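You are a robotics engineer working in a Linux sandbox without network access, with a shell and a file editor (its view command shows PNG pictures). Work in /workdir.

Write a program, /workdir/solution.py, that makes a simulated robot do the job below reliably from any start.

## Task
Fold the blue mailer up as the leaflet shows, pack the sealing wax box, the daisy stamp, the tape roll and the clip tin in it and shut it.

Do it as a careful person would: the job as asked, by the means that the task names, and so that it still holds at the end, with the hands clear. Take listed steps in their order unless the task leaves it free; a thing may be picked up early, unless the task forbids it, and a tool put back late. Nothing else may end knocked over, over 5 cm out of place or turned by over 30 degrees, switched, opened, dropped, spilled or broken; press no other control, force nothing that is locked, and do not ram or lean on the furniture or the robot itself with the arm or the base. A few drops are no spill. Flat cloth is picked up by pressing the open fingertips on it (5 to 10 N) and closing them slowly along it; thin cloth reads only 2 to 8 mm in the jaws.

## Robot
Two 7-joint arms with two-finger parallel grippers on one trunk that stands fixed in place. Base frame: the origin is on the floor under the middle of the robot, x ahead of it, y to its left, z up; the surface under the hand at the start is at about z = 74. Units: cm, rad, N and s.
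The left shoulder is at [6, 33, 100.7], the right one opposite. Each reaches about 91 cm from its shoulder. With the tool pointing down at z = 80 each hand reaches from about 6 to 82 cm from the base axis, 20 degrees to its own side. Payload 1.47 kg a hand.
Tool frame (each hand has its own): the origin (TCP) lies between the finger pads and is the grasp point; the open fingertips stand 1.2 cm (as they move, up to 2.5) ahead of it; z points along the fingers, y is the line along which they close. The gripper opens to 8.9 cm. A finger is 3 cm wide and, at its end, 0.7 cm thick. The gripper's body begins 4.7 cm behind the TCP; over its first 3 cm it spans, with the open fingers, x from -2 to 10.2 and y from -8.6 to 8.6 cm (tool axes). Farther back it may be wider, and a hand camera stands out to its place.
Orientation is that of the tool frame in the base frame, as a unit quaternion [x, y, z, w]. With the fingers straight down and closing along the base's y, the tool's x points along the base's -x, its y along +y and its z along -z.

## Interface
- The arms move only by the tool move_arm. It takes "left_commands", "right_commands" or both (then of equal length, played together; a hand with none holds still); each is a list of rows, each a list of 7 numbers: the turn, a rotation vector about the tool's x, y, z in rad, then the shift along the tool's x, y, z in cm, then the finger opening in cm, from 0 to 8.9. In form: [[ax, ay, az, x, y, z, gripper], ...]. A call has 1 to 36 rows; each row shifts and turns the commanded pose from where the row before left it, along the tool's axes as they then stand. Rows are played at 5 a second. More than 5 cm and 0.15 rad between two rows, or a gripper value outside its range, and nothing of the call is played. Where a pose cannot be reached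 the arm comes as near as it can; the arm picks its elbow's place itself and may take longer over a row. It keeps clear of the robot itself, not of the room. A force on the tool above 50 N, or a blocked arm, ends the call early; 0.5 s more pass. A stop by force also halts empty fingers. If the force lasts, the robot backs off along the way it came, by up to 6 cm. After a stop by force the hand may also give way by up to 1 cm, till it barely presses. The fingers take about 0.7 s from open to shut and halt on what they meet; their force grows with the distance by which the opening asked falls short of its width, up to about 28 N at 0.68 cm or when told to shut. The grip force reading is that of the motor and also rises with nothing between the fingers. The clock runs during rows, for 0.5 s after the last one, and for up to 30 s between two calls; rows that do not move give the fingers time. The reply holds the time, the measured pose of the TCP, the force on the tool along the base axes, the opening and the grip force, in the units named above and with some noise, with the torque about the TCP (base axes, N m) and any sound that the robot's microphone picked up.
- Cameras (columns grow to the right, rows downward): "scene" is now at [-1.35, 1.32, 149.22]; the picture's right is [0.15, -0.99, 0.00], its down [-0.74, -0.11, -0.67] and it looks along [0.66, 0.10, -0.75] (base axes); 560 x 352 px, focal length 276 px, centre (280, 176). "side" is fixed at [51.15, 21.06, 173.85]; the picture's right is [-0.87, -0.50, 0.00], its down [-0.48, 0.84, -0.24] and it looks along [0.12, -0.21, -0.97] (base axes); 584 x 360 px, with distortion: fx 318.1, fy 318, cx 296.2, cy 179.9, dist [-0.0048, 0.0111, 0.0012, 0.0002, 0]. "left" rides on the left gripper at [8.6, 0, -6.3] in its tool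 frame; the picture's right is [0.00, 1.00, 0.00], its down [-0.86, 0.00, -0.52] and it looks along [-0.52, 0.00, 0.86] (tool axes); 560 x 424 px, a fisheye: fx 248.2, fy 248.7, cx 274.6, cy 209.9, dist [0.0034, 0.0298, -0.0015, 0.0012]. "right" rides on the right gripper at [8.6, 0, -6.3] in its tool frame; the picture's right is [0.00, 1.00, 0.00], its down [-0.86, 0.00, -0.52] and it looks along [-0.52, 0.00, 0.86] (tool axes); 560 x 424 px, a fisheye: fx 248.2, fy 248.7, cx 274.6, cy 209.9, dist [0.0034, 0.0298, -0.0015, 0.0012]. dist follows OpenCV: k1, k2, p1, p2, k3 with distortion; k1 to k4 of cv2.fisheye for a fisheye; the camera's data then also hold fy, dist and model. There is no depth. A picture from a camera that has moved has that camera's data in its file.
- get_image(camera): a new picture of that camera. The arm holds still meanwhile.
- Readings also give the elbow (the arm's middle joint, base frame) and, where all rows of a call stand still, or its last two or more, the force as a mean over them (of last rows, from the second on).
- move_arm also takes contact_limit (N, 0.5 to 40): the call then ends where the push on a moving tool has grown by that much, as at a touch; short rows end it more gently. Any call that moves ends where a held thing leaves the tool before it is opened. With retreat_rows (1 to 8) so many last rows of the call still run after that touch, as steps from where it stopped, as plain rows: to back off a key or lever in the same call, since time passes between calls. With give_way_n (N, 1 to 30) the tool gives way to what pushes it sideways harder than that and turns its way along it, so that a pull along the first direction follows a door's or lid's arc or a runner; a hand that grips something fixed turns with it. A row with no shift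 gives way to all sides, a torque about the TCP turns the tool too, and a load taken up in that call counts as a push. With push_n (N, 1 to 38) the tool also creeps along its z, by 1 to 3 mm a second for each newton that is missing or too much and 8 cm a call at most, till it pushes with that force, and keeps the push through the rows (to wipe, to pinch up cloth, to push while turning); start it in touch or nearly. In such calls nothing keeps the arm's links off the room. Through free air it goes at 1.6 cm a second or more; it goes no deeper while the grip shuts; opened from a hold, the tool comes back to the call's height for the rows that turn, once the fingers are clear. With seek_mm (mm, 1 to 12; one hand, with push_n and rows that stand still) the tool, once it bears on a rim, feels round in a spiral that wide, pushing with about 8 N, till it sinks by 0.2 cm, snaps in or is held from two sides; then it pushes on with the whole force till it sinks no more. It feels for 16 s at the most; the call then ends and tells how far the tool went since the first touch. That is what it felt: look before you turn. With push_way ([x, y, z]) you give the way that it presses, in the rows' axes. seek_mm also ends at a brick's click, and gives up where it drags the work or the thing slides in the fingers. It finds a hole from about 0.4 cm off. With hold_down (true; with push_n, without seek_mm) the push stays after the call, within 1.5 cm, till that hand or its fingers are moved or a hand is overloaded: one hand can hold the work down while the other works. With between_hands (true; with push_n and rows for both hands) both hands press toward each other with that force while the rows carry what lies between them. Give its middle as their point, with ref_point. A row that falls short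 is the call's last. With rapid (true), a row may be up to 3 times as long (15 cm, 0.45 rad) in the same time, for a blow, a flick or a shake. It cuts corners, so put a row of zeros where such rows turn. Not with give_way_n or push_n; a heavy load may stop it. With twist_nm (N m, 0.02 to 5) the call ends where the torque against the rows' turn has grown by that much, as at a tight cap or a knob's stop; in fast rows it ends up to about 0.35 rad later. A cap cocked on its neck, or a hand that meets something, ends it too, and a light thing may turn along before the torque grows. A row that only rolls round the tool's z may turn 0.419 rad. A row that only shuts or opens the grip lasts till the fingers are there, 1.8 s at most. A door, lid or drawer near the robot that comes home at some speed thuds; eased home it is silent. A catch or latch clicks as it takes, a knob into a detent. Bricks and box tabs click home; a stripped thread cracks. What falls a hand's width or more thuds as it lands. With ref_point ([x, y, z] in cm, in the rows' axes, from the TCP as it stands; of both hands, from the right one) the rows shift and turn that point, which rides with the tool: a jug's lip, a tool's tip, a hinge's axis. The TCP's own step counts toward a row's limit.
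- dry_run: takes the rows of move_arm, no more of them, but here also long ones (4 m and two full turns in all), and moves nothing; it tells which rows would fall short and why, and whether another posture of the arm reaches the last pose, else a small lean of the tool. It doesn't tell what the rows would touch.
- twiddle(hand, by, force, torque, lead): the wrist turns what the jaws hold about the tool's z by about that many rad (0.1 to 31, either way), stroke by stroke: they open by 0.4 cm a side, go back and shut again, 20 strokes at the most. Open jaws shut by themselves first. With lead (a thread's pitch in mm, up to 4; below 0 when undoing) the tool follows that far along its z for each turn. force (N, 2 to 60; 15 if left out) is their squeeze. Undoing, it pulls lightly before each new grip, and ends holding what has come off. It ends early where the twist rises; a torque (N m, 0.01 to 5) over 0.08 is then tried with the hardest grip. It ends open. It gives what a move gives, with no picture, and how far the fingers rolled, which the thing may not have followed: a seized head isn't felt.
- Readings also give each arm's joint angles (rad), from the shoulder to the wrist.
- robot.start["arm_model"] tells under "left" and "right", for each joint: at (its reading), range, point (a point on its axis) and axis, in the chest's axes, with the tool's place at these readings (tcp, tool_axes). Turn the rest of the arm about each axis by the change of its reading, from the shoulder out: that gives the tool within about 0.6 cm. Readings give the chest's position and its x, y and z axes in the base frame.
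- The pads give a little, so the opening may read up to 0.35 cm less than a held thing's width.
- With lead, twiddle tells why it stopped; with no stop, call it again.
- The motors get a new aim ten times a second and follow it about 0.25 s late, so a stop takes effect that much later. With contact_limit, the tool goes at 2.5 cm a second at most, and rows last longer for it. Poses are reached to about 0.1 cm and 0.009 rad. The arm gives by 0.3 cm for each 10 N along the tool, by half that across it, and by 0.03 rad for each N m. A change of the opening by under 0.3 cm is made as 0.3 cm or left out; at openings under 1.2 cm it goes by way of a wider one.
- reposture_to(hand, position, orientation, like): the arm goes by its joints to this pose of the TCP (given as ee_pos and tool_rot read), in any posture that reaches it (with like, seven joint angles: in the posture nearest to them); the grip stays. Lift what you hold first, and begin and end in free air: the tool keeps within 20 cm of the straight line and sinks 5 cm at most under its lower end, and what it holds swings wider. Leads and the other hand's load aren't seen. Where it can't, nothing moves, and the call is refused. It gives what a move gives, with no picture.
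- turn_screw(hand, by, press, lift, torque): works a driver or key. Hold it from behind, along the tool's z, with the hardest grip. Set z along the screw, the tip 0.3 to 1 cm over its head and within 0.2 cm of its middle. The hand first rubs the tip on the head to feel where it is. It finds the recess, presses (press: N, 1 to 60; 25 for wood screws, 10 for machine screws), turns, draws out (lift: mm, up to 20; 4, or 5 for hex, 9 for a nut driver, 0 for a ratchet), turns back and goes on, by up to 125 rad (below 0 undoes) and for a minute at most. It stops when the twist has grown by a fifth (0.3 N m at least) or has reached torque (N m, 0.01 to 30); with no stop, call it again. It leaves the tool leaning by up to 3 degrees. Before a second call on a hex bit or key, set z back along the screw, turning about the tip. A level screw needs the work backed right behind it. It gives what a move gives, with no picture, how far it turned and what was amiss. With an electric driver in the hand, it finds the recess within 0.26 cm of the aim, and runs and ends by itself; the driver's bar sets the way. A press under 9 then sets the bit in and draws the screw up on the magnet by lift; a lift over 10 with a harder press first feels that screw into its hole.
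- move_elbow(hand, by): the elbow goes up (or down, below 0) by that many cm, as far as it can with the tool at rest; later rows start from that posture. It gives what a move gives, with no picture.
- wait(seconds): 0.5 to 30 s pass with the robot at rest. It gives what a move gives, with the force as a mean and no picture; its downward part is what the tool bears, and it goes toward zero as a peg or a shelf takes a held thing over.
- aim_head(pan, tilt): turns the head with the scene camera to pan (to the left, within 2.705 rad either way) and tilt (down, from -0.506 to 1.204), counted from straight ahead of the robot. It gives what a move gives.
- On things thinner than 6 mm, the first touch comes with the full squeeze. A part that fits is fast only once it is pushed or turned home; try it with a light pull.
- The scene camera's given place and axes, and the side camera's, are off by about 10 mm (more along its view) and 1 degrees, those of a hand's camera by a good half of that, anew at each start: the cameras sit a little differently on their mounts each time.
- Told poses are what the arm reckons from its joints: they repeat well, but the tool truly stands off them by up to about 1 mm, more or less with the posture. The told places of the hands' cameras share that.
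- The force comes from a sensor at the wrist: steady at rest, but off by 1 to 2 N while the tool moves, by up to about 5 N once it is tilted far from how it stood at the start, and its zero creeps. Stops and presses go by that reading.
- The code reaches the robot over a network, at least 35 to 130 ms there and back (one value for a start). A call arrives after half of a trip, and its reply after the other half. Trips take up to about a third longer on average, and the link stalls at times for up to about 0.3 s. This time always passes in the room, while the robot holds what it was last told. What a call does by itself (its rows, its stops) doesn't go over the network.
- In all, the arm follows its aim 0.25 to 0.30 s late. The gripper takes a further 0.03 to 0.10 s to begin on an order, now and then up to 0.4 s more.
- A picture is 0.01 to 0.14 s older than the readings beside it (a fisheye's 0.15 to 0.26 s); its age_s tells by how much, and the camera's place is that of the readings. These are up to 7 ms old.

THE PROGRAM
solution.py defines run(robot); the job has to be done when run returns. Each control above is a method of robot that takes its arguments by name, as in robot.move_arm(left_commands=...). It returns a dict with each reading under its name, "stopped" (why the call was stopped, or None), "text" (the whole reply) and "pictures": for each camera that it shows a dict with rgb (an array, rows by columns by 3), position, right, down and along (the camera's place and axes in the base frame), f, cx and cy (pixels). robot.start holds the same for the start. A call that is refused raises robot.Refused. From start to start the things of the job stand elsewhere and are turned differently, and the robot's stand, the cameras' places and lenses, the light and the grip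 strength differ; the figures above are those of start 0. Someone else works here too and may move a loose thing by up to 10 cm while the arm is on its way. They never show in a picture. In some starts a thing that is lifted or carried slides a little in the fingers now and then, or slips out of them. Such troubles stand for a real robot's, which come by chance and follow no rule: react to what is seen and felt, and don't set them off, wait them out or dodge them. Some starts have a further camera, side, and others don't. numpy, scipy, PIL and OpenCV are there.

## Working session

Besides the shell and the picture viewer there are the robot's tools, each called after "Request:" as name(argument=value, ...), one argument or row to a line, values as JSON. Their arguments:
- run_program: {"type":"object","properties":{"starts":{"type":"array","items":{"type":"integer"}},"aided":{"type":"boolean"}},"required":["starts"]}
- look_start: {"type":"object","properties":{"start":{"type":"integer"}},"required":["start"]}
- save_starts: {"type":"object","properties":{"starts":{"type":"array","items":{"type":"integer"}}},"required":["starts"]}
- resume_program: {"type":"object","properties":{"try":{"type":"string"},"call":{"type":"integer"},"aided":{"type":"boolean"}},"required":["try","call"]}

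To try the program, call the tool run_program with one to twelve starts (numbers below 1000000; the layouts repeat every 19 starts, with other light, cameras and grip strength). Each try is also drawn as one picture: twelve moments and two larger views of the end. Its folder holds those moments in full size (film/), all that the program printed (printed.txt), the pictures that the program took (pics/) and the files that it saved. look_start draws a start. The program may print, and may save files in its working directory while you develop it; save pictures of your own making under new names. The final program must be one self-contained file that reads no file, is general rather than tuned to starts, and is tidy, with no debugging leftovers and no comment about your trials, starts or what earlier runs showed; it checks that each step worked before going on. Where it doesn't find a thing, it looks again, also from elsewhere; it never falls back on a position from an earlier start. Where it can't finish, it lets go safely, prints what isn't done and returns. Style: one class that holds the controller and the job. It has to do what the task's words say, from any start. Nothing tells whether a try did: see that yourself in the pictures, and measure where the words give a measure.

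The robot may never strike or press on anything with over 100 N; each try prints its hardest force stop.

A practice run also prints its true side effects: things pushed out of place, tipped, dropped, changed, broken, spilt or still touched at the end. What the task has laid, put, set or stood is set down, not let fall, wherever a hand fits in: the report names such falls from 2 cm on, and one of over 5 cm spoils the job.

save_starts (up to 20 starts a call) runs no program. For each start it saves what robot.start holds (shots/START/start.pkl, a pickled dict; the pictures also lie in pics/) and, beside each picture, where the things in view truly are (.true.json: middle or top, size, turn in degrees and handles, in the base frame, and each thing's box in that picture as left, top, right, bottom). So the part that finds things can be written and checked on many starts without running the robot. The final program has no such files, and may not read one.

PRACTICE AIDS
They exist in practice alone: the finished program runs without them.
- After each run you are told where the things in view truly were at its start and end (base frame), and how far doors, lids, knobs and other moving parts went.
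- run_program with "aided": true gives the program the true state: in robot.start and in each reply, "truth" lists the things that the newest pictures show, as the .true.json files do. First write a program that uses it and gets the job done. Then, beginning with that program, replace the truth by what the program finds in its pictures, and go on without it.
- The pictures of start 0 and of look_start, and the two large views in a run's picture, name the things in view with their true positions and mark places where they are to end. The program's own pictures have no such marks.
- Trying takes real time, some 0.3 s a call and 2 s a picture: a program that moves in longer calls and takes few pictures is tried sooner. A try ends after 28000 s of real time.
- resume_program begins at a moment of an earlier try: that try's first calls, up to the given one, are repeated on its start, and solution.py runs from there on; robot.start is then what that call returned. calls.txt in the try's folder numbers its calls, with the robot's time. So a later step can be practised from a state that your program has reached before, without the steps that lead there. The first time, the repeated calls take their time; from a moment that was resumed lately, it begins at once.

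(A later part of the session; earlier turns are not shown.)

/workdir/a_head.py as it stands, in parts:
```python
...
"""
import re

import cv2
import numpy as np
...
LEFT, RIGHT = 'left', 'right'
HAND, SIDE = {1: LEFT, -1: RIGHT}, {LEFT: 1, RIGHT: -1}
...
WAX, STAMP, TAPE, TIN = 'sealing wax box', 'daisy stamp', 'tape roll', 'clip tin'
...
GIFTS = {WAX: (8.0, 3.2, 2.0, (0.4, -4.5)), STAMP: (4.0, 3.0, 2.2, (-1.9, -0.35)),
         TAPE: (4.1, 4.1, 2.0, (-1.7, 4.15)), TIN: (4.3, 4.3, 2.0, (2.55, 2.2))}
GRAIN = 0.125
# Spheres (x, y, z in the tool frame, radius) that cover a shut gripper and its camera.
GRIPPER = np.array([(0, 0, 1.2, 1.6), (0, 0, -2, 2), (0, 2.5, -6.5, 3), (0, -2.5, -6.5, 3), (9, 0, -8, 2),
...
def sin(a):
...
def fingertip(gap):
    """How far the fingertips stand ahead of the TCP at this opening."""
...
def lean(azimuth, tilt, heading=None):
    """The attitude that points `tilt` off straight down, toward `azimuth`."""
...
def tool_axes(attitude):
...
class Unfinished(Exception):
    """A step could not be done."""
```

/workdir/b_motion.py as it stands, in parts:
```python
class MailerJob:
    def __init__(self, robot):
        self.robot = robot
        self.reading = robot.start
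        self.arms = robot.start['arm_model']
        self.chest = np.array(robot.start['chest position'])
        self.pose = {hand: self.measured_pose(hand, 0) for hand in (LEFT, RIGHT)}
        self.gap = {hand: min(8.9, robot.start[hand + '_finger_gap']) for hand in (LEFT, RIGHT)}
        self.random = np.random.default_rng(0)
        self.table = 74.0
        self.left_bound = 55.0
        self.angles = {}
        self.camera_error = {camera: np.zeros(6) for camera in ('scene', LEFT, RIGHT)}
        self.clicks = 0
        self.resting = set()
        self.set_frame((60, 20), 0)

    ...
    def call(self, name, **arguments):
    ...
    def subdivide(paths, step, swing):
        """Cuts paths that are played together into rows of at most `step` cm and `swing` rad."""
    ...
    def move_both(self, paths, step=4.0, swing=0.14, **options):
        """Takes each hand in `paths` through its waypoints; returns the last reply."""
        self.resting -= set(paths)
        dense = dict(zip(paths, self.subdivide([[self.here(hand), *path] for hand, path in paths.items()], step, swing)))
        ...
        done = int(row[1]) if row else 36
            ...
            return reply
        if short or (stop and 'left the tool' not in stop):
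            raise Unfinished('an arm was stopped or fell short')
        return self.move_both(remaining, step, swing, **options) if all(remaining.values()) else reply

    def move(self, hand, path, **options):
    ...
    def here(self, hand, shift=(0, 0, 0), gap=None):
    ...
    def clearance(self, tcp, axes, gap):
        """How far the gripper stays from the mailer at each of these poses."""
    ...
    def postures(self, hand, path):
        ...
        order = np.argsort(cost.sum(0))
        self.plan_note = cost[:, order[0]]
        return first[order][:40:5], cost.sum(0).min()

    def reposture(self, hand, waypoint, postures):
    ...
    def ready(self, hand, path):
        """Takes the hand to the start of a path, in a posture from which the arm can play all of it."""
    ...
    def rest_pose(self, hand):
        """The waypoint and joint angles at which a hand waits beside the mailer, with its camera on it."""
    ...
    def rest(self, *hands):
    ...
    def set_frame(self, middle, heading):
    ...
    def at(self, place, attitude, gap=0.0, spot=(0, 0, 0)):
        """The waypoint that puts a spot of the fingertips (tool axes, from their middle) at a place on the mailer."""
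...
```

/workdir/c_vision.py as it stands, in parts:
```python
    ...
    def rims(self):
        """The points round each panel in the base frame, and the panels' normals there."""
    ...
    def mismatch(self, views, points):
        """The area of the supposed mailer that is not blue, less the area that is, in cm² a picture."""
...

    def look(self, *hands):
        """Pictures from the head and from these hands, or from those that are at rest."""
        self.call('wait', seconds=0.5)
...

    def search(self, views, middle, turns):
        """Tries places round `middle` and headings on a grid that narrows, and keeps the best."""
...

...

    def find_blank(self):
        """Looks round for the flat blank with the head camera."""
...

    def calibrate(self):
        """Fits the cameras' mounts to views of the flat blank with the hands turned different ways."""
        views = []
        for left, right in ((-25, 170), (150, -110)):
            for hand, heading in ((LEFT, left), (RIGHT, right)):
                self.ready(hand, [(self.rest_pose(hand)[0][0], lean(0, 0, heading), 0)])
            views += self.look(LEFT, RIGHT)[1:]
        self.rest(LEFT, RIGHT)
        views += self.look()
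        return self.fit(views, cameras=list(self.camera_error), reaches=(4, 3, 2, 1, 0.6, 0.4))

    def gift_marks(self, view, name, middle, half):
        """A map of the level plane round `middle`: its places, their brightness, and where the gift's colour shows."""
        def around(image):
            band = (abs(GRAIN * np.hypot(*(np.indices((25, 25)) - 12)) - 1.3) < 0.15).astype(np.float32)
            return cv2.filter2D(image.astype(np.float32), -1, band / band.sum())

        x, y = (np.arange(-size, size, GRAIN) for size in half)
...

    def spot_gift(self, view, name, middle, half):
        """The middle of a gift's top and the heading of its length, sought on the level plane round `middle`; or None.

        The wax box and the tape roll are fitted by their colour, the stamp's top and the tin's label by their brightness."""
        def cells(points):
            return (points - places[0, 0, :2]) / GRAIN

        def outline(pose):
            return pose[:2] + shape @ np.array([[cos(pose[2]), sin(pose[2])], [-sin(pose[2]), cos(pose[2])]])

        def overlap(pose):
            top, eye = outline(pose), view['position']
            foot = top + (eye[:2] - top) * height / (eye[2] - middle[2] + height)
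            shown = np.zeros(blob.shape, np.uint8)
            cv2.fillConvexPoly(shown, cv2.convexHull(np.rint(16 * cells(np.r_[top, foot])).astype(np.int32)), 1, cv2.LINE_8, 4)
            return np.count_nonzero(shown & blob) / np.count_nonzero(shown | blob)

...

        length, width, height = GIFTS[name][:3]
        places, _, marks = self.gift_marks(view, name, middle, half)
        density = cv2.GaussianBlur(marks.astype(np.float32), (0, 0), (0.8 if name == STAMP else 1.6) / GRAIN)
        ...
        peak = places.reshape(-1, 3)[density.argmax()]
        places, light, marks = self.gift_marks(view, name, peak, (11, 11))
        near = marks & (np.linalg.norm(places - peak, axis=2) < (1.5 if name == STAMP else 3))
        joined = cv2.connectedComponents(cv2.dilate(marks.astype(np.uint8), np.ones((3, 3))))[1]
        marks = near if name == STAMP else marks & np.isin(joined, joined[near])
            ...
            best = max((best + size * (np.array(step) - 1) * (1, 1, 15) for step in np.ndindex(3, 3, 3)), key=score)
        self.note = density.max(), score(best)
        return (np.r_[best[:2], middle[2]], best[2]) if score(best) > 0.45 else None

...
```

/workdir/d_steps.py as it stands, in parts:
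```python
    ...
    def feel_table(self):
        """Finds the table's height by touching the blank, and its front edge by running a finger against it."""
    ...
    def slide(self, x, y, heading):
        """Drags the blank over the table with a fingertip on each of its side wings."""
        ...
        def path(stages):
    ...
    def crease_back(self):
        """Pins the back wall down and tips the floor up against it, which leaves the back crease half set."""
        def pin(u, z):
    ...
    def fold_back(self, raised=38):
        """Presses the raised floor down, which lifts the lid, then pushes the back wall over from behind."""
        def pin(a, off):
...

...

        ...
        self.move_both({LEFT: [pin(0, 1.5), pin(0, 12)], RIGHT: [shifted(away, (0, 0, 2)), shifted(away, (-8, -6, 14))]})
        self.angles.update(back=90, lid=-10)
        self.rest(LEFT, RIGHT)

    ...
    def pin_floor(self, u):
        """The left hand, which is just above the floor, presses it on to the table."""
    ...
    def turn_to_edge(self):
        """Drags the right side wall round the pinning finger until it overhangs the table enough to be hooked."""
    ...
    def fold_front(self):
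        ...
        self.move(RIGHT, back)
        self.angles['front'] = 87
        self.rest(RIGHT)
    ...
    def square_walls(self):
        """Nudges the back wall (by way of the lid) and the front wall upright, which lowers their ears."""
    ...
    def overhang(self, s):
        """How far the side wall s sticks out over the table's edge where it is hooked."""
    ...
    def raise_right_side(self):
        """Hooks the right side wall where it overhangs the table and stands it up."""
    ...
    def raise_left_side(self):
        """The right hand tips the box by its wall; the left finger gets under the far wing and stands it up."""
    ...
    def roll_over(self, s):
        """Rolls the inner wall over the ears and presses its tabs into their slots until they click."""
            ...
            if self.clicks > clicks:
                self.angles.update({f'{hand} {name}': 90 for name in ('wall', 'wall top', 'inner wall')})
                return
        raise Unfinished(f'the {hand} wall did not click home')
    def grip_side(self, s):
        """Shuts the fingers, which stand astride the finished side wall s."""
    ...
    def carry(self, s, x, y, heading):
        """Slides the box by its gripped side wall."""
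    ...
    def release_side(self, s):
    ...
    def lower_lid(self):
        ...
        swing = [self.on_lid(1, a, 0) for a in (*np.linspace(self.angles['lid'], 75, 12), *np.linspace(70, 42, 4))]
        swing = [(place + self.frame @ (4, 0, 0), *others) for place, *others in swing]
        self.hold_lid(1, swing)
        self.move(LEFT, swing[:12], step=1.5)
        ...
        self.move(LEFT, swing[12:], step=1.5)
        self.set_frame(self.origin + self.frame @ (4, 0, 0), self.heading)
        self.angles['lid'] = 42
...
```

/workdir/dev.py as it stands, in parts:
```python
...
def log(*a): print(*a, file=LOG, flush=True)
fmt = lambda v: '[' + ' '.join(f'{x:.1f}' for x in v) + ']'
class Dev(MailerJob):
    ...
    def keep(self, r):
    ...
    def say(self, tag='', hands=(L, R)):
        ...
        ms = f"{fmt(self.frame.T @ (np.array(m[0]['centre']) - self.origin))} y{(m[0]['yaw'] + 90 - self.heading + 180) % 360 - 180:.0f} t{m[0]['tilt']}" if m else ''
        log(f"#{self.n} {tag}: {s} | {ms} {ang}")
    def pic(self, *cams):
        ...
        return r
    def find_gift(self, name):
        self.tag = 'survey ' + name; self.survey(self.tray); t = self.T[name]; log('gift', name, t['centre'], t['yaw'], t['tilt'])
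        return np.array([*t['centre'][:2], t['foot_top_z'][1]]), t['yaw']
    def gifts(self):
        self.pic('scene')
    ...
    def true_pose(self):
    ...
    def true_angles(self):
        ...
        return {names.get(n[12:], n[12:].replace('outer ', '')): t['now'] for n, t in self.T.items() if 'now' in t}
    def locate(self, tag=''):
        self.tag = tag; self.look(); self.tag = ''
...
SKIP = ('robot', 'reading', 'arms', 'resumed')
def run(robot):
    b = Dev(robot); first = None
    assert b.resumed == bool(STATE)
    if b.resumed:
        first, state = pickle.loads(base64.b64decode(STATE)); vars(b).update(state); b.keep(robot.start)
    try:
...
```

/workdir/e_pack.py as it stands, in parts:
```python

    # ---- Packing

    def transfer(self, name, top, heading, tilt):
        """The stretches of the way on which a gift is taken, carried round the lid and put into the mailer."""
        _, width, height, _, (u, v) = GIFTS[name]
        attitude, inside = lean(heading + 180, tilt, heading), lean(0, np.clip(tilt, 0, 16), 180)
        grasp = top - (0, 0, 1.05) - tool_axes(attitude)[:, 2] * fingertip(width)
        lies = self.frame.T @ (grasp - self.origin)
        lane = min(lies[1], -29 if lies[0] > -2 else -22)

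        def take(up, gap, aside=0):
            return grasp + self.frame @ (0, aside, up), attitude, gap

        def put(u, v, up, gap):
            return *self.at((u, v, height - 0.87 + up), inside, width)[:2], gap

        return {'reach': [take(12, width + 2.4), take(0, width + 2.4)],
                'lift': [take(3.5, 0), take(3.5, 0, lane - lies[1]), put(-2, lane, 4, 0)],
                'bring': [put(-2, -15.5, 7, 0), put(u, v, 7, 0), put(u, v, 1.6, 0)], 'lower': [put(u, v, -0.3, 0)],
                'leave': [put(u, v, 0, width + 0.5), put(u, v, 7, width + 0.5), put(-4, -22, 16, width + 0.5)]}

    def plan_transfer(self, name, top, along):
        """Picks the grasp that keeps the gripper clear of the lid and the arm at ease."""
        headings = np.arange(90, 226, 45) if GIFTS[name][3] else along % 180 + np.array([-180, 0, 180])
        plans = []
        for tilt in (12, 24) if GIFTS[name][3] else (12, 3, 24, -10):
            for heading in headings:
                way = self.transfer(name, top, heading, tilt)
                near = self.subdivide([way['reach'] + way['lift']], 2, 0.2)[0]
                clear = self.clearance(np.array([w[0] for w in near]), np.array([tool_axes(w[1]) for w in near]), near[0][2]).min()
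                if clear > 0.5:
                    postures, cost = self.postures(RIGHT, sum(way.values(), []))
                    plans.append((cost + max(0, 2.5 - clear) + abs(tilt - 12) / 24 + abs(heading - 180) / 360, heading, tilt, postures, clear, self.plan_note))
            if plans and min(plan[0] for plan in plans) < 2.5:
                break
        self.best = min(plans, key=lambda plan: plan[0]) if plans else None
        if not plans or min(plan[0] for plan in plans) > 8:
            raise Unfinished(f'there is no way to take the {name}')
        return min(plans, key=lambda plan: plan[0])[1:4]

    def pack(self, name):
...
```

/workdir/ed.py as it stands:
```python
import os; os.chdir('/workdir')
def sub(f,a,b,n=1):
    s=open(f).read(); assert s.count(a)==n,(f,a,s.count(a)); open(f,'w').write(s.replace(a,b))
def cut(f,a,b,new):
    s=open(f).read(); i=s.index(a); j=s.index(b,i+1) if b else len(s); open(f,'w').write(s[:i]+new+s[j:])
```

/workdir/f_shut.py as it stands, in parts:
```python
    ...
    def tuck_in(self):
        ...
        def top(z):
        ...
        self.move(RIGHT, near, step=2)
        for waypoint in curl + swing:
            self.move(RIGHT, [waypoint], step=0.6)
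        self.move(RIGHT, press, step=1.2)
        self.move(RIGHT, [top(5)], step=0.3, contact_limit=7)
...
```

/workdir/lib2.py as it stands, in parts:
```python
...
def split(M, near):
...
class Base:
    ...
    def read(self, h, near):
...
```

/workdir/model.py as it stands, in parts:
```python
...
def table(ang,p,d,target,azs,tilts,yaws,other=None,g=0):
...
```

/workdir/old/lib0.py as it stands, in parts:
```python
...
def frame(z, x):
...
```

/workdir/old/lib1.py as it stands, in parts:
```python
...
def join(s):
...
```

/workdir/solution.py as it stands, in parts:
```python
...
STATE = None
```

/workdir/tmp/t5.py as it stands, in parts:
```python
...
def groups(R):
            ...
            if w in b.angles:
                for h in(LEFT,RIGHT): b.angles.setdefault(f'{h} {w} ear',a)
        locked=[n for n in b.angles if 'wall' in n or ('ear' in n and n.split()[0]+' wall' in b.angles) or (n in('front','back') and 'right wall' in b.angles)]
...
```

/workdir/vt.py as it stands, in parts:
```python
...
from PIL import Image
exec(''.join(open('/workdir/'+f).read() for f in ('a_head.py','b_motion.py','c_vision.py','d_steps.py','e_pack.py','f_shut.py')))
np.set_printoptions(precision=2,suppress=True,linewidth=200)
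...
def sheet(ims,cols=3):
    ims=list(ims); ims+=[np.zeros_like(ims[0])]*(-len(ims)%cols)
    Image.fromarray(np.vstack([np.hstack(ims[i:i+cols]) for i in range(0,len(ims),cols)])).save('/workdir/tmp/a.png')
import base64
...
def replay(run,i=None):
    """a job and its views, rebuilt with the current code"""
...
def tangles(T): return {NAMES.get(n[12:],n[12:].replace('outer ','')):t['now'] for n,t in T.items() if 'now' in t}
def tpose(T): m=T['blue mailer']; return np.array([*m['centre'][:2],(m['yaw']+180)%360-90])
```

```bash
cd /workdir && python3 - <<'E'
from ed import *
# ---- vision
cut('c_vision.py',"\n    def look(self, *hands):","    def search(",'''    def look(self, *cameras):
        """Pictures from these cameras, or from the head and the hands that are at rest."""
        self.call('wait', seconds=0.5)
        return [self.view(camera) for camera in cameras or ('scene', *sorted(self.resting))]

''')
sub('c_vision.py',"    def find_blank(self):",'''    def scan(self, views, crease):
        """Tries a crease through its whole range and keeps the angle that suits the pictures best."""
        def cost(angle):
            self.angles[crease] = angle
            return self.mismatch(views, self.rims()[0]) + 0.04 * abs(angle - believed)

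        believed = self.angles[crease]
        cost(min([believed, *range(-30, 101, 10)], key=cost))

    def locate(self, *worked):
        """Looks where the mailer lies and how its loose creases stand; those just `worked` may stand anyhow."""
        angles, origin, heading = self.angles, self.origin, self.heading
        loose = [crease for crease in angles if crease not in self.locked]
        for attempt in range(3):
            self.angles = dict(angles)
            self.set_frame(origin, heading)
            if attempt == 2:
                for hand in sorted(self.resting):
                    self.move(hand, [self.here(hand, (-4, 0, 5))])
                    self.resting.add(hand)
            views = self.look()
            if attempt:
                self.search(views, origin, heading + np.arange(-30, 31, 10))
            for crease in worked:
                self.scan(views, crease)
            if self.fit(views, loose) > (0.7, 0.6, 0.5)[attempt]:
                return
        raise Unfinished('the mailer is not to be seen as it should be')

    def find_blank(self):''')
cut('c_vision.py',"    def calibrate(self):","    def gift_marks(",'''    def calibrate(self):
        """Fits the cameras' mounts to views of the flat blank with the hands turned different ways."""
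        for _ in range(3):
            views = []
            for left, right in ((-25, 170), (150, -110)):
                for hand, heading in ((LEFT, left), (RIGHT, right)):
                    self.ready(hand, [(self.rest_pose(hand)[0][0], lean(0, 0, heading), 0)])
                views += self.look(LEFT, RIGHT)
            self.rest(LEFT, RIGHT)
            views += self.look()
            self.search(views[-3:], self.origin, self.heading + np.arange(-30, 31, 10))
            if self.fit(views, cameras=list(self.camera_error), reaches=(4, 3, 2, 1, 0.6, 0.4)) > 0.85:
                return
            self.camera_error = {camera: np.zeros(6) for camera in self.camera_error}
        raise Unfinished('the cameras do not agree on where the mailer lies')

''')
cut('c_vision.py',"    def spot_gift(","        def cells(",'''    def fit_gift(self, view, name, peak):
        """Fits a gift near `peak`: the wax box and the tape roll by their colour, the stamp's top and the tin's label
        by their brightness. Returns how well it fits, the middle of its top and the heading of its length."""
''')
sub('c_vision.py',"(eye[2] - middle[2] + height)","(eye[2] - peak[2] + height)")
cut('c_vision.py',"        places, _, marks = self.gift_marks(view, name, middle, half)","        places, light, marks = self.gift_marks(view, name, peak","")
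sub('c_vision.py',"        joined = cv2.connectedComponents(","        if not near.any():\n            return 0, peak, 0\n        joined = cv2.connectedComponents(")
cut('c_vision.py',"        self.note = density.max()",None,'''        return score(best), np.r_[best[:2], peak[2]], best[2]

    def spot_gift(self, view, name, middle, half):
        """The middle of a gift's top and the heading of its length, sought on the level plane round `middle`; or None."""
        places, _, marks = self.gift_marks(view, name, middle, half)
        density = cv2.GaussianBlur(marks.astype(np.float32), (0, 0), (0.8 if name == STAMP else 1.6) / GRAIN)
        fits = []
        while density.max() > 0.07 and len(fits) < 4:
            peak = places.reshape(-1, 3)[density.argmax()]
            fits.append(self.fit_gift(view, name, peak))
            density[np.linalg.norm(places - peak, axis=2) < 4] = 0
        score, *found = max(fits, key=lambda fit: fit[0], default=[0])
        return found if score > 0.5 else None

    def seek_gifts(self, *names):
        """Looks over the table beside the mailer with the right hand until it has seen these gifts."""
        found, nearest = {}, self.origin[1] - (23 if self.angles else 0)
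        for x, y in ((60, 0), (56, 10), (64, -12), (60, -26)):
            y = min(self.tray + y, nearest)
            self.ready(RIGHT, [(np.array([x, y, self.table + 26]), lean(0, 0, 180), self.gap[RIGHT])])
            view, = self.look(RIGHT)
            for name in set(names) - set(found):
                seen = self.spot_gift(view, name, np.array([66, y, self.table + 0.4 + GIFTS[name][2]]), (22, 26))
                found.update({name: seen} if seen else {})
            if len(found) == len(names):
                return [found[name] for name in names]
        raise Unfinished('the ' + ' and the '.join(sorted(set(names) - set(found))) + ' could not be found')
''')
# ---- motion
sub('b_motion.py',"        self.angles = {}\n","        self.edge = self.tray = self.lane = None\n        self.angles, self.locked = {}, set()\n")
sub('b_motion.py',"""        if short or (stop and 'left the tool' not in stop):
            raise Unfinished('an arm was stopped or fell short')
""","""        if stop and 'left the tool' not in stop:
            raise Unfinished('an arm was stopped')
        if short and any(np.linalg.norm(self.pose[hand][0] - dense[hand][:done + 1][-1][0]) > 2 for hand in paths):
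            raise Unfinished('an arm fell short')
""")
sub('b_motion.py',"        self.plan_note = cost[:, order[0]]\n","        self.plan_note = cost[:, order[0]] #dev\n")
# ---- steps
sub('d_steps.py',"self.angles.update(back=90, lid=-10)","self.angles.update({'back': 89, 'lid': -10, 'left back ear': -27, 'right back ear': -27})")
sub('d_steps.py',"self.angles['front'] = 87","self.angles.update({'front': 87, 'left front ear': -35, 'right front ear': -35})")
sub('d_steps.py',"""                self.angles.update({f'{hand} {name}': 90 for name in ('wall', 'wall top', 'inner wall')})
""","""                held = [f'{hand} {name}' for name in ('wall', 'wall top', 'inner wall', 'front ear', 'back ear')] + ['front', 'back']
                self.angles.update(dict.fromkeys(held, 90))
                self.locked.update(held)
""")
sub('d_steps.py',"""        swing = [(place + self.frame @ (4, 0, 0), *others) for place, *others in swing]
""","""        shift = self.frame @ (np.clip(self.edge + 9.5 - self.origin[0], 0, 7), 0, 0)
        swing = [(place + shift, *others) for place, *others in swing]
""")
sub('d_steps.py',"self.set_frame(self.origin + self.frame @ (4, 0, 0), self.heading)","self.set_frame(self.origin + shift, self.heading)")
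sub('f_shut.py',"""        for waypoint in curl + swing:
            self.move(RIGHT, [waypoint], step=0.6)
""","""        self.move(RIGHT, curl, step=0.6)
        self.move(RIGHT, swing, step=0.6)
""")
open('e_pack.py','w').write('''

    # ---- Packing

    def transfer(self, name, top, heading, tilt):
        """The stretches of the way on which a gift is taken, carried round the lid and put into the mailer."""
        _, width, height, (u, v) = GIFTS[name]
        attitude, inside = lean(heading + 180, tilt, heading), lean(0, np.clip(tilt, 0, 16), 180)
        grasp = top - (0, 0, GRASP) - tool_axes(attitude)[:, 2] * fingertip(width)
        lies = self.frame.T @ (grasp - self.origin)
        lane = min(lies[1], -29 if lies[0] > -2 else -22)

        def take(up, gap, aside=0):
            return grasp + self.frame @ (0, aside, up), attitude, gap

        def put(u, v, up, gap):
            return *self.at((u, v, height + 0.18 - GRASP + up), inside, width)[:2], gap

        return {'reach': [take(12, width + 2.4), take(5, width + 2.4), take(0, width + 2.4)],
                'lift': [take(3.5, 0), take(3.5, 0, lane - lies[1]), put(-2, lane, 4, 0)],
                'bring': [put(-2, -15.5, 7.6, 0), put(u, v, 7.6, 0)], 'lower': [put(u, v, 2.2, 0), put(u, v, -0.6, 0)],
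                'leave': [put(u, v, 0, width + 0.5), put(u, v, 7.6, width + 0.5), put(-4, -22, 16, width + 0.5)]}

    def plan_transfer(self, name, top, along):
        """Picks the grasp that keeps the gripper clear of the lid and the arm at ease; returns its way and postures."""
        is_round = GIFTS[name][0] == GIFTS[name][1]
        plans = []
        for tilt in (12, 24) if is_round else (12, 3, 24, -10):
            for heading in np.arange(90, 226, 45) if is_round else along % 180 + np.array([-180, 0, 180]):
                way = self.transfer(name, top, heading, tilt)
                near = self.subdivide([way['reach'] + way['lift']], 2, 0.2)[0]
                clear = self.clearance(np.array([w[0] for w in near]), np.array([tool_axes(w[1]) for w in near]), near[0][2]).min()
                if clear > 0.5:
                    postures, cost = self.postures(RIGHT, sum(way.values(), []))
                    plans.append((cost + max(0, 2.5 - clear) + abs(tilt - 12) / 24 + abs(heading - 180) / 360, way, postures))
            if plans and min(plan[0] for plan in plans) < 2.5:
                break
        cost, *plan = min(plans, key=lambda plan: plan[0], default=[np.inf])
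        if cost > 8:
            raise Unfinished(f'there is no way to take the {name}')
        return plan

    def holds(self, name):
        return abs(self.reading['right_finger_gap'] + 0.1 - GIFTS[name][1]) < 0.45

    def take(self, name):
        """Finds a gift and takes hold of it. Returns the way on, or None if it was not where it had been seen."""
        length, width = GIFTS[name][:2]
        (top, along), = self.seek_gifts(name)
        way, postures = self.plan_transfer(name, top, along)
        high, low, grasp = way['reach']
        self.reposture(RIGHT, high, postures)
        self.move(RIGHT, [high, high, high, low], step=2.5)
        seen = self.spot_gift(*self.look(RIGHT), name, top, (4, 4))
        if seen and np.linalg.norm(seen[0] - top) < 0.7 and (length == width or abs(sin(seen[1] - along)) < 0.2):
            if not self.move(RIGHT, [grasp], step=0.5, contact_limit=4)['stopped']:
                self.move(RIGHT, [self.here(RIGHT, gap=0)] * 4)
                if self.holds(name):
                    return way
        self.move(RIGHT, [self.here(RIGHT, gap=high[2])] * 3 + [high], step=2.5)

    def set_down(self, name, way):
        """Looks how the gift sits in the fingers, lowers it on to its place until it touches, and lets go."""
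        place, attitude = self.pose[RIGHT]
        middle = place + tool_axes(attitude)[:, 2] * fingertip(GIFTS[name][1]) + (0, 0, GRASP)
        seen = self.spot_gift(*self.look(RIGHT), name, middle, (4, 2))
        slid, u = (seen[0] - middle) @ self.frame[:, 0] if seen else 0, GIFTS[name][3][0]
        shift = self.frame[:, 0] * (np.clip(u - slid, -2.6, 2.9) - u)
        above, near, floor, _, out, away = ((p + shift, *others) for p, *others in way['bring'][1:] + way['lower'] + way['leave'])
        self.move(RIGHT, [above, near], step=1.5)
        self.move(RIGHT, [floor], step=0.25, contact_limit=3)
        self.move(RIGHT, [self.here(RIGHT, gap=out[2])] * 3 + [out], step=2.5)
        return away

    def is_packed(self, name):
        """Whether the right hand's camera, which is over the mailer, sees the gift inside."""
        seen = self.spot_gift(*self.look(RIGHT), name, self.origin + (0, 0, 0.18 + GIFTS[name][2]), (8, 10))
        return bool(seen) and all(abs(self.frame.T @ (seen[0] - self.origin))[:2] < (5.6, 9))

    def pack(self, name):
        """Takes a gift from where it lies and sets it down in the mailer."""
        for _ in range(5):
            way = self.take(name)
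            if way is None:
                continue
            self.move(RIGHT, way['lift'] + way['bring'], step=2.5)
            held = self.holds(name)
            away = self.set_down(name, way) if held else way['leave'][-1]
            packed = self.is_packed(name) or held
            self.move(RIGHT, [away], step=2.5)
            self.locate()
            if packed:
                return
        raise Unfinished(f'the {name} could not be put into the mailer')
''')
sub('a_head.py',"GRAIN = 0.125\n","# How far below a gift's top the fingertips take it, and the size of a cell in the maps in which gifts are sought.\nGRASP, GRAIN = 1.15, 0.125\n")
open('g_job.py','w').write('''
    # ---- The job

    def prepare(self):
        """Finds the blank, the table and the gifts, and settles on which line (y) the mailer is to be folded."""
        self.move_both({hand: [self.here(hand, gap=0)] for hand in (LEFT, RIGHT)})
        self.find_blank()
        self.rest(LEFT, RIGHT)
        self.fit(self.look(LEFT, RIGHT), reaches=(4, 3, 2, 1))
        self.feel_table()
        self.calibrate()
        self.tray = self.origin[1] - 37
        self.tray = np.mean([top[1] for top, _ in self.seek_gifts(*GIFTS)])
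        self.lane = max(12, self.tray + 37.5)
        self.left_bound = max(self.lane + 45, 55)
        self.rest(RIGHT)
        self.locate()

    def bring_to_edge(self):
        """Slides the blank until its front wall and the corner of its right wall overhang the table."""
        for slack in (1, 1, 1, 1.5, 2):
            if all(abs(np.array([self.edge + 3.3, self.lane, -7]) - (*self.origin[:2], self.heading)) < slack * np.array([0.5, 1, 3])):
                return
            self.slide(self.edge + 3.3, self.lane, -8)
            self.locate()
        raise Unfinished("the blank could not be slid to the table's edge")

    def fold_until(self, crease, least, step, *arguments):
        """Repeats a step until its crease is seen to stand at `least` degrees or more."""
        for _ in range(3):
            step(*arguments)
            self.locate(crease)
            if self.angles[crease] >= least:
                return
        raise Unfinished(f'the {crease} crease stays at {self.angles[crease]:.0f} degrees')

    def make_back(self):
        def once():
            if self.angles.get('back', 0) < 24:
                self.bring_to_edge()
                self.crease_back()
            self.fold_back()

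        self.fold_until('back', 75, once)

    def make_front(self):
        """Stands the front wall up; the left hand then stays on the floor until the right side is locked."""
        above = [self.pin(-2.4, 16), self.pin(1.8, 7), self.pin(3, 0.8)]
        self.ready(LEFT, above + above[::-1])
        self.move(LEFT, above)
        self.pin_floor(3)
        self.fold_until('front', 76, self.fold_front)
        self.move(LEFT, [self.here(LEFT, (0, 0, 1.5))], step=0.5)
        self.pin_floor(0)
        self.locate()

    def fold_ears(self, s):
        for wall in ('back', 'front'):
            self.fold_until(f'{HAND[s]} {wall} ear', 55, self.fold_ear, s, wall)

    def ensure_overhang(self, least):
        for _ in range(4):
            if self.overhang(-1) > least:
                return
            self.turn_to_edge()
            self.locate()
        raise Unfinished("the right wall could not be brought over the table's edge")

    def make_right_ears(self):
        self.fold_ears(-1)
        self.ensure_overhang(2.4)

    def make_square(self):
        for _ in range(2):
            self.square_walls()
            self.locate()
            if min(self.angles['front'], self.angles['back']) > 82:
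                break
        self.ensure_overhang(2.0)

    def make_right_side(self):
        """Locks the right side; the right hand then keeps hold of it until the left side is locked."""
        self.raise_right_side()
        self.roll_over(-1)
        self.grip_side(-1)
        self.move(LEFT, [self.here(LEFT, shift) for shift in ((0, 0, 2.5), (-1, 0, 9), (-4, 0, 19))])
        self.rest(LEFT)
        self.locate()

    def make_left_ears(self):
        self.carry(-1, self.edge + 4.2, self.lane - 11, 0)
        self.locate()
        self.fold_ears(1)

    def make_left_side(self):
        self.carry(-1, self.edge + 8.2, self.lane - 11, 0)
        self.locate()
        self.raise_left_side()
        self.roll_over(1)
        self.release_side(1)
        self.locate()
        self.carry(-1, self.edge + 6.5, np.clip(15, self.lane - 10, self.lane - 5), 0)
        self.release_side(-1)
        self.locate()

    def pack_gifts(self):
        for name in GIFTS:
            self.pack(name)
        self.rest(RIGHT)
        self.locate()

    def fold_lid_wings(self):
        for s in HAND:
            self.fold_until(HAND[s] + ' lid wing', 65, self.fold_lid_wing, s)

    def make_lid(self):
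        self.fold_until('lid', 25, self.lower_lid)

    def make_tuck(self):
        self.fold_until('tuck', 8, self.bend_tuck)

    def shut(self):
        self.fold_until('lid', 84, self.tuck_in)

    def steps(self):
        return [('finding the things', self.prepare), ('the back wall', self.make_back), ('the front wall', self.make_front),
                ('the right ears', self.make_right_ears), ('squaring the walls', self.make_square),
                ('the right side', self.make_right_side), ('the left ears', self.make_left_ears),
                ('the left side', self.make_left_side), ('packing', self.pack_gifts), ("the lid's wings", self.fold_lid_wings),
                ('creasing the lid', self.make_lid), ('the tuck flap', self.make_tuck), ('shutting the lid', self.shut)]

    def let_go(self):
        """Sets down what a hand holds, opens the fingers a little and draws the hands back."""
        for hand in sorted({LEFT, RIGHT} - self.resting):
            with suppress(Unfinished, self.robot.Refused):
                gap = self.reading[hand + '_finger_gap']
                if self.gap[hand] == 0 and gap > 2:
                    self.move(hand, [self.here(hand, (0, 0, -15))], step=0.4, contact_limit=3)
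                self.move(hand, [self.here(hand, gap=min(8.9, gap + 1.5))] * 3)
                back = -7 * tool_axes(self.pose[hand][1])[:, 2]
                self.move(hand, [self.here(hand, back), self.here(hand, back + (0, 0, 12))], step=0.6, contact_limit=8)

    def run(self):
        steps = self.steps()
        for number, (_, step) in enumerate(steps):
            try:
                step()
            except (Unfinished, self.robot.Refused) as problem:
                self.let_go()
                print(f'Stopped: {problem}. Not done: {", ".join(name for name, _ in steps[number:])}.')
                return
        print('The mailer is folded, packed and shut.')
''')
open('z_main.py','w').write('''

def run(robot):
    MailerJob(robot).run()
''')
sub('a_head.py',"import re\n","import re\nfrom contextlib import suppress\n")
# ---- dev
cut('dev.py',"    def find_gift(self, name):","    def gifts(self):",'''    def spot_gift(self, view, name, middle, half):
        t = self.T.get(name)
        if 'fake' in vars(self.robot): return [middle, 0] if half == (4, 2) else [self.origin, 0] if half == (8, 10) else [np.r_[t['centre'][:2], middle[2]], t['yaw']]
        self.scores = []; r = super().spot_gift(view, name, middle, half)
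        log(f'#{self.n} spot', name[:5], half, 'NONE' if r is None else f"err {fmt(r[0] - (*t['centre'][:2], t['foot_top_z'][1]))} {(r[1] - t['yaw'] + 90) % 180 - 90:.0f} from middle {fmt(r[0] - middle)}" if t else r, np.array(self.scores), t and (t['centre'], t['yaw'], t['tilt']))
        return r
    def fit_gift(self, *a):
        r = super().fit_gift(*a); self.scores.append(r[0]); return r
    def fit(self, *a, **k):
        if 'fake' in vars(self.robot): p = self.true_pose(); self.set_frame(p, p[2]); return 1
        s = super().fit(*a, **k); self.shares.append(s); return s
    def search(self, *a):
        if 'fake' not in vars(self.robot): super().search(*a)
    def scan(self, *a):
        if 'fake' not in vars(self.robot): super().scan(*a)
''')
cut('dev.py',"    def locate(self, tag=''):",None,'''    def locate(self, *worked):
        self.tag = 'locate ' + ' '.join(worked); self.shares = []
        try: super().locate(*worked)
        finally:
            self.tag = ''
            if 'blue mailer' in self.T:
                ta = self.true_angles(); e = np.r_[self.origin[:2], self.heading] - self.true_pose()
                off = ' '.join(f"{n.replace('right ', 'R').replace('left ', 'L')}:{a:.0f}/{ta[n]:.0f}" for n, a in self.angles.items() if n in ta and (n in worked or (n not in self.locked and abs(a - ta[n]) > (15 if 'ear' in n or 'wing' in n else 3))))
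                log(f'#{self.n} locate', fmt(np.r_[self.origin[:2], self.heading]), 'err', fmt(e), np.array(self.shares), off, f"t={self.reading['clock']:.0f}")
            else: log(f'#{self.n} locate', fmt(np.r_[self.origin[:2], self.heading]), np.array(self.shares), {n: round(self.angles[n]) for n in worked}, f"t={self.reading['clock']:.0f}")
    def pack_gifts(self):
        super().pack_gifts()
        if self.T: self.gifts()
    def let_go(self):
        import traceback; log('STOP', traceback.format_exc()[-500:].replace('\\n', ' | ')); self.say('STOP'); self.pic('scene', 'left', 'right'); super().let_go()
    def steps(self):
        def wrap(step):
            def go():
                name = step.__name__
                if 'fake' not in vars(self.robot): open(f'state_{name}.txt', 'wb').write(base64.b64encode(pickle.dumps((name, {k: v for k, v in vars(self).items() if k not in SKIP}))))
                log(f'== {name} after call {self.n}'); step()
                if name == 'prepare': log('table', self.table, 'edge', self.edge, 'lane', self.lane)
            return go
        S = super().steps(); names = [s.__name__ for _, s in S]
        return [(n, wrap(s)) for n, s in S[names.index(self.first) if self.first else 0:names.index(LAST) + 1]]

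SKIP = ('robot', 'reading', 'arms', 'resumed', 'first')
def run(robot):
    b = Dev(robot); b.first = None; b.shares = []
    assert b.resumed == bool(STATE)
    if b.resumed:
        b.first, state = pickle.loads(base64.b64decode(STATE)); vars(b).update(state); b.keep(robot.start)
    b.run()
    if b.T: log('END', {k: v for k, v in b.true_angles().items() if k in ('lid', 'tuck') or 'wing' in k}, b.reading['clock'])
''')
sub('dev.py',"""        log(f"#{self.n} {tag}: {s} | {ms} {ang}")""","""        for t in r.get('truth', []):
            if t['name'] in GIFTS:
                p = np.array(t['centre']); was = self.old.get(t['name'], p); self.old[t['name']] = p
                if np.linalg.norm(p - was) > .25:
                    q = Rotation.from_quat(r['right_tool_rot']).as_matrix().T @ (p - r['right_ee_pos'])
                    ang += f" <{t['name'][:5]} {'tool' + fmt(q) if np.linalg.norm(q) < 6 else fmt(p)} t{t['tilt']}>"
        log(f"#{self.n} {tag}: {s} | {ms} {ang}")""")
open('exp.py','w').write("LAST = 'shut'\n")
sub('mk',"f_shut.py dev.py","f_shut.py g_job.py dev.py")
sub('vt.py',"'f_shut.py')))","'f_shut.py','g_job.py')))")
E
cat > final <<'E'
#!/bin/bash
cd /workdir; cat a_head.py b_motion.py c_vision.py d_steps.py e_pack.py f_shut.py g_job.py z_main.py | grep -v '#dev$' > solution.py; python3 -m py_compile solution.py
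E
chmod +x final; tail -c 200 c_vision.py | cat -A | tail -2; head -3 d_steps.py; tail -3 d_steps.py | cat -A | tail -2; ./mk && time python3 dry.py; tail -3 tmp/dry47.8_12/log.txt | cut -c1-300; python3 tmp/g3.py 2>&1 | tail -30 | cut -c1-120
```

```text
                return [found[name] for name in names]$
        raise Unfinished('the ' + ' and the '.join(sorted(set(names) - set(found))) + ' could not be found')$
    # ---- Folding

    def feel_table(self):
        self.release_lid(1)$
        self.rest(LEFT)$
cost: miss room ease wall inner low other | in out
Stopped: the sealing wax box could not be put into the mailer. Not done: packing, the lid's wings, creasing the lid, the tuck flap, shutting the lid.
Stopped: the sealing wax box could not be put into the mailer. Not done: packing, the lid's wings, creasing the lid, the tuck flap, shutting the lid.
Stopped: the sealing wax box could not be put into the mailer. Not done: packing, the lid's wings, creasing the lid, the tuck flap, shutting the lid.
Stopped: the sealing wax box could not be put into the mailer. Not done: packing, the lid's wings, creasing the lid, the tuck flap, shutting the lid.
(47.8, 12) #93 fold_ear ready r [0.1 0.7 0.2 1.5 0.8 1.1 0.1] off 0.0 cost [0.0 0.0 0.0 0.0 0.0 0.0 0.0 1.3 0.4]
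(47.8, 12) #101 fold_ear ready r [0.8 -0.1 0.0 2.5 0.2 0.2 0.8] off 0.0 cost [0.0 0.0 1.1 0.0 0.0 0.0 0.0 0.2 0.2]
(47.8, 12) #122 ready_for_side ready r [-0.5 0.1 1.4 2.5 -1.3 0.7 2.1] off 0.0 cost [0.0 0.8 1.0 0.0 0.0 0.0 0.0 0.4 0.2]
(47.8, 12) #162 ready_for_side ready l [0.2 0.2 -0.2 2.4 1.3 0.8 -1.3] off 0.0 cost [0.0 0.0 0.8 0.0 0.0 0.0 0.4 0.4 0.5]
(47.8, 12) #187 take ready r [-0.5 0.5 0.6 1.7 -0.3 1.3 -0.1] off 0.0 cost [0.0 1.5 0.0 0.0 0.0 0.0 0.0 0.1 0.5]
(47.8, 12) #197 take ready r [-0.4 0.5 0.6 1.7 -0.3 1.3 -0.1] off 0.0 cost [0.0 1.5 0.0 0.0 0.0 0.0 0.0 0.2 0.5]
(47.8, 12) #207 take ready r [-0.4 0.5 0.6 1.7 -0.3 1.3 -0.1] off 0.0 cost [0.0 1.5 0.0 0.0 0.0 0.0 0.0 0.1 0.5]
(47.8, 12) #227 take ready r [-0.4 0.5 0.6 1.7 -0.3 1.3 -0.1] off 0.0 cost [0.0 1.5 0.0 0.0 0.0 0.0 0.0 0.1 0.5]
(47.8, 31) #62 fold_back ready l [0.2 0.1 -0.0 2.2 0.0 0.6 -1.6] off 0.0 cost [0.0 1.0 1.3 0.0 0.0 0.0 0.0 0.3 0.5]
(47.8, 31) #162 ready_for_side ready l [-0.8 0.3 0.3 2.1 0.9 1.0 -1.3] off 0.0 cost [0.0 0.0 0.9 0.0 0.0 0.0 0.3 0.3 0.3]
(47.8, 18) #62 fold_back ready l [-0.7 0.5 1.2 2.0 -0.7 0.8 -0.8] off 0.0 cost [0.0 0.0 0.0 0.0 0.0 0.0 0.0 0.4 1.4]
(47.8, 18) #93 fold_ear ready r [0.1 0.8 0.2 1.4 0.8 1.1 0.1] off 0.0 cost [0.0 0.0 0.0 0.0 0.0 0.0 0.0 1.4 0.4]
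(47.8, 18) #122 ready_for_side ready r [-0.1 0.4 1.2 2.3 -1.4 0.9 2.1] off 0.0 cost [0.0 0.7 0.5 0.0 0.0 0.0 0.0 0.4 0.5]
(47.8, 18) #162 ready_for_side ready l [-0.7 0.2 0.5 2.3 1.1 0.8 -1.3] off 0.0 cost [0.0 0.0 0.9 0.0 0.0 0.0 0.3 0.4 0.4]
(47.8, 18) #187 take ready r [-0.1 0.5 0.4 1.6 -0.2 1.3 -0.0] off 0.0 cost [0.0 1.5 0.0 0.0 0.0 0.0 0.0 0.2 0.4]
(47.8, 18) #207 take ready r [-0.1 0.5 0.4 1.6 -0.2 1.3 -0.1] off 0.0 cost [0.0 1.5 0.0 0.0 0.0 0.0 0.0 0.1 0.4]
(47.8, 25) #62 fold_back ready l [0.8 0.2 -0.5 2.1 0.1 0.6 -1.5] off 0.0 cost [0.0 0.8 1.0 0.0 0.0 0.0 0.0 0.3 0.6]
(47.8, 25) #162 ready_for_side ready l [-1.3 0.4 1.0 2.3 0.7 0.7 -1.1] off 0.0 cost [0.1 0.0 0.8 0.0 0.0 0.0 0.3 0.4 0.3]
(47.8, 25) #187 take ready r [0.2 0.5 0.2 1.6 -0.1 1.3 0.0] off 0.0 cost [0.0 1.5 0.0 0.0 0.0 0.0 0.0 0.1 0.4]
#237 let_go: R[3.7 -37.5 13.9] F[0.0 0.0 0.0] g7.1 | [0.0 0.0 0.3] y0 t0 
#238 let_go: R[5.1 -37.0 32.7] F[0.0 0.0 0.0] g7.1 | [0.0 0.0 0.3] y0 t0 
END {'lid': 0} 0
8 seal -0.0 -1.1 +2 | dais -0.1 -1.0 -2 | tape +0.2 -1.0 | clip -0.0 -1.2
9 seal +0.5 -0.3 +2 | dais +0.3 -0.4 +0 | tape +0.4 -0.3 | clip +0.3 -0.3
10 seal +0.1 +0.1 +2 | dais +0.2 +0.2 +1 | tape +0.3 +0.1 | clip +0.2 +0.2
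11 seal -0.9 +0.4 +2 | dais -0.7 -0.0 +0 | tape -0.9 -0.2 | clip -0.8 +0.3
12 seal -1.5 +0.8 +3 | dais -1.7 +0.7 +2 | tape -1.5 +0.8 | clip -1.4 +0.7
13 seal -0.7 -1.0 -4 | dais NONE | tape NONE | clip -0.5 -0.8
14 seal NONE | dais NONE | tape NONE | clip NONE
15 seal +0.8 +0.4 +4 | dais +0.4 +0.5 -3 | tape +0.5 +0.6 | clip +0.5 +0.3
16 seal +0.9 +1.2 +4 | dais +0.8 +1.1 +0 | tape +0.8 +1.2 | clip +0.9 +1.1
17 seal -1.4 +0.2 -8 | dais -1.2 +0.1 -0 | tape -1.3 +0.1 | clip -1.3 +0.3
18 seal -0.5 -0.1 +4 | dais -0.8 -0.1 +0 | tape -0.9 -0.0 | clip -0.7 -0.3
survey seal +0.2 -0.1 +2 | dais -0.0 -0.0 +2 | tape +0.2 +0.1 | clip +0.1 -0.0
survey seal +0.2 +0.0 +0
hover  seal +0.1 -0.1 +0
survey dais -0.0 -0.0 +0
hover  dais -0.0 -0.0 +2
survey tape +0.1 +0.0
hover  tape +0.2 +0.0
survey clip +0.1 -0.0
hover  clip +0.2 -0.1
survey seal +0.2 +0.1 +1 | dais -0.1 +0.1 +1 | tape +0.1 +0.0 | clip -0.1 -0.0
survey seal +0.2 -0.1 +1
hover  seal -0.1 -0.1 -0
survey dais -0.1 +0.1 -0
hover  dais +0.1 +0.1 -2
survey tape +0.1 +0.1
hover  tape +0.1 +0.0
survey clip -0.1 -0.1
hover  clip -0.0 +0.0
survey seal +0.1 +0.1 +2 | dais -0.1 +0.2 +0 | tape +0.0 +0.1 | clip -0.1 +0.1
real	0m27.909s
user	0m54.040s
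sys	0m0.747s
```

```bash
cd /workdir && python3 - <<'E'
from ed import *
sub('dev.py',"    def fit_gift(self, *a):","    def holds(self, name): return 'fake' in vars(self.robot) or super().holds(name)\n    def fit_gift(self, *a):")
s=open('d_steps.py').read(); open('d_steps.py','w').write('\n'+s)
s=open('e_pack.py').read(); open('e_pack.py','w').write('\n'+s.lstrip('\n'))
E
cat > tmp/t6.py <<'E'
import sys; sys.path.insert(0,'/workdir'); sys.path.insert(0,'/workdir/tmp')
from t5 import *
for run in sys.argv[1:]:
    b,R=replay(run); prev={}
    for g in groups(R):
        x=g[-1]; st=x['state']; b.camera_error=st['camera_error']; ta=tangles(x['T']); tp=tpose(x['T'])
        b.angles=dict(st['angles']); b.set_frame(st['origin'],st['heading'])
        worked=[n for n in b.angles if n not in prev and 'wall' not in n and n!='lid']+(['lid'] if x['tag'] in('lowered','shut') else []); prev=dict(b.angles)
        if not worked and x['tag']!='slid': continue
        for w,a in(('back',-27),('front',-35)):
            if w in b.angles:
                for h in(LEFT,RIGHT): b.angles.setdefault(f'{h} {w} ear',a)
        b.locked={n for n in b.angles if 'wall' in n or ('ear' in n and n.split()[0]+' wall' in b.angles) or (n in('front','back') and 'right wall' in b.angles)}
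        b.angles.update({n:90 for n in b.locked})
        V=[y['view'] for y in g]; b.look=lambda:V; b.resting=set(); S=[]
        b.fit=lambda *a:(S.append(MailerJob.fit(b,*a)),S[-1])[1]
        # how well does the scan tell the angles apart
        prof=''
        for n in worked:
            keep=b.angles[n]; c=[]
            for a in (-30,0,30,50,70,90,100): b.angles[n]=a; c.append(b.mismatch(V,b.rims()[0]))
            b.angles[n]=keep; prof+=str((np.array(c)-min(c)).round().astype(int))
        try: b.locate(*worked)
        except Unfinished as e: print(e)
        e=np.r_[b.origin[:2],b.heading]-tp
        print(x['n'],x['tag'][:6],len(V),np.array(S),e.round(1),' '.join(f"{n}:{b.angles[n]:.0f}/{ta.get(n,-99):.0f}" for n in worked),prof)
E
python3 tmp/t6.py 052_start4 052_start7 052_start14
```

```text
55 slid 3 [0.17 1.  ] [0.  0.1 0.3] tuck:-0/-0 [14  1  0  3  9 20 27]
66 slid 3 [0.99] [ 0.   0.  -0.3]  
77 slid 3 [1.] [-0.   0.  -0.2]  
100 back 3 [0.92] [-0.   0.1 -0.3] back:87/88 [ 95 146 179 162  59   0  63]
111 front 2 [0.96] [-0.   0.  -0.7] front:95/93 [74 82 62 40 21  8  0]
124 back e 2 [0.96] [ 0.   0.  -0.3] right back ear:89/89 [11  8  4  1  0  0  0]
132 front  2 [0.96] [0.  0.  0.3] right front ear:88/92 [10  6  1  0  0  0  0]
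177 back e 2 [0.95] [0.2 0.2 0.9] left back ear:99/89 [8 7 4 3 2 0 0]
185 front  2 [0.93] [0.1 0.2 0.8] left front ear:88/96 [10  3  0  0  0  0  0]
291 wing 3 [0.87] [ 0.   0.2 -0.5] left lid wing:97/94 [21 17 12 10  6  2  0]
304 wing 3 [0.9] [ 0.   0.1 -0.5] right lid wing:86/94 [25 18 13  8  3  0  0]
315 lowere 3 [0.92] [-0.   0.   0.1] lid:42/40 [264 129  34   0  24  38  43]
354 shut 3 [0.98] [-0.1  0.   0.3] lid:100/92 [179 104  62  39  18   2   0]
55 slid 3 [0.98] [ 0.1 -0.  -0.2] tuck:2/-99 [14  1  0  5 12 26 36]
78 back 3 [0.97] [ 0.1 -0.  -0.5] back:89/89 [ 86 131 149 142  42   0  56]
89 front 2 [0.98] [ 0.2 -0.2 -0.5] front:95/93 [77 84 62 37 24  8  0]
102 back e 2 [0.98] [ 0.2 -0.2 -0.3] right back ear:95/90 [10  8  5  2  1  0  0]
110 front  2 [0.98] [ 0.2 -0.1 -0.7] right front ear:88/96 [11  6  1  0  0  0  0]
201 back e 2 [0.97] [0.3 0.  0.5] left back ear:98/90 [8 7 4 3 1 0 0]
209 front  2 [0.97] [ 0.2 -0.   0.5] left front ear:89/96 [9 4 1 0 0 0 0]
314 wing 3 [0.91] [ 0.1 -0.1 -0.2] left lid wing:100/96 [25 21 14 11  7  2  0]
327 wing 3 [0.94] [ 0.1 -0.  -0.3] right lid wing:101/95 [27 23 14 10  6  1  0]
338 lowere 3 [0.92] [ 0.  -0.1  0. ] lid:42/41 [254 125  22   0  25  33  37]
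377 shut 3 [1.] [ 0.  -0.2 -0.4] lid:104/92 [187 112  59  37  19   2   0]
55 slid 3 [1.] [ 0.  0. -0.] tuck:1/-99 [22  0  7 17 27 39 47]
66 slid 3 [0.99] [ 0.   0.  -0.3]  
89 back 3 [0.92] [ 0.1 -0.   0.2] back:30/28 [103  39   0  27 132 213 253]
100 front 2 [0.66 0.66] [-0.1 -0.1  0.5] front:95/92 [78 83 59 35 20  7  0]
```

```bash
cd /workdir
./mk && python3 dry.py | grep -v "ready"
```

```text
cost: miss room ease wall inner low other | in out
The mailer is folded, packed and shut.
The mailer is folded, packed and shut.
The mailer is folded, packed and shut.
The mailer is folded, packed and shut.
```

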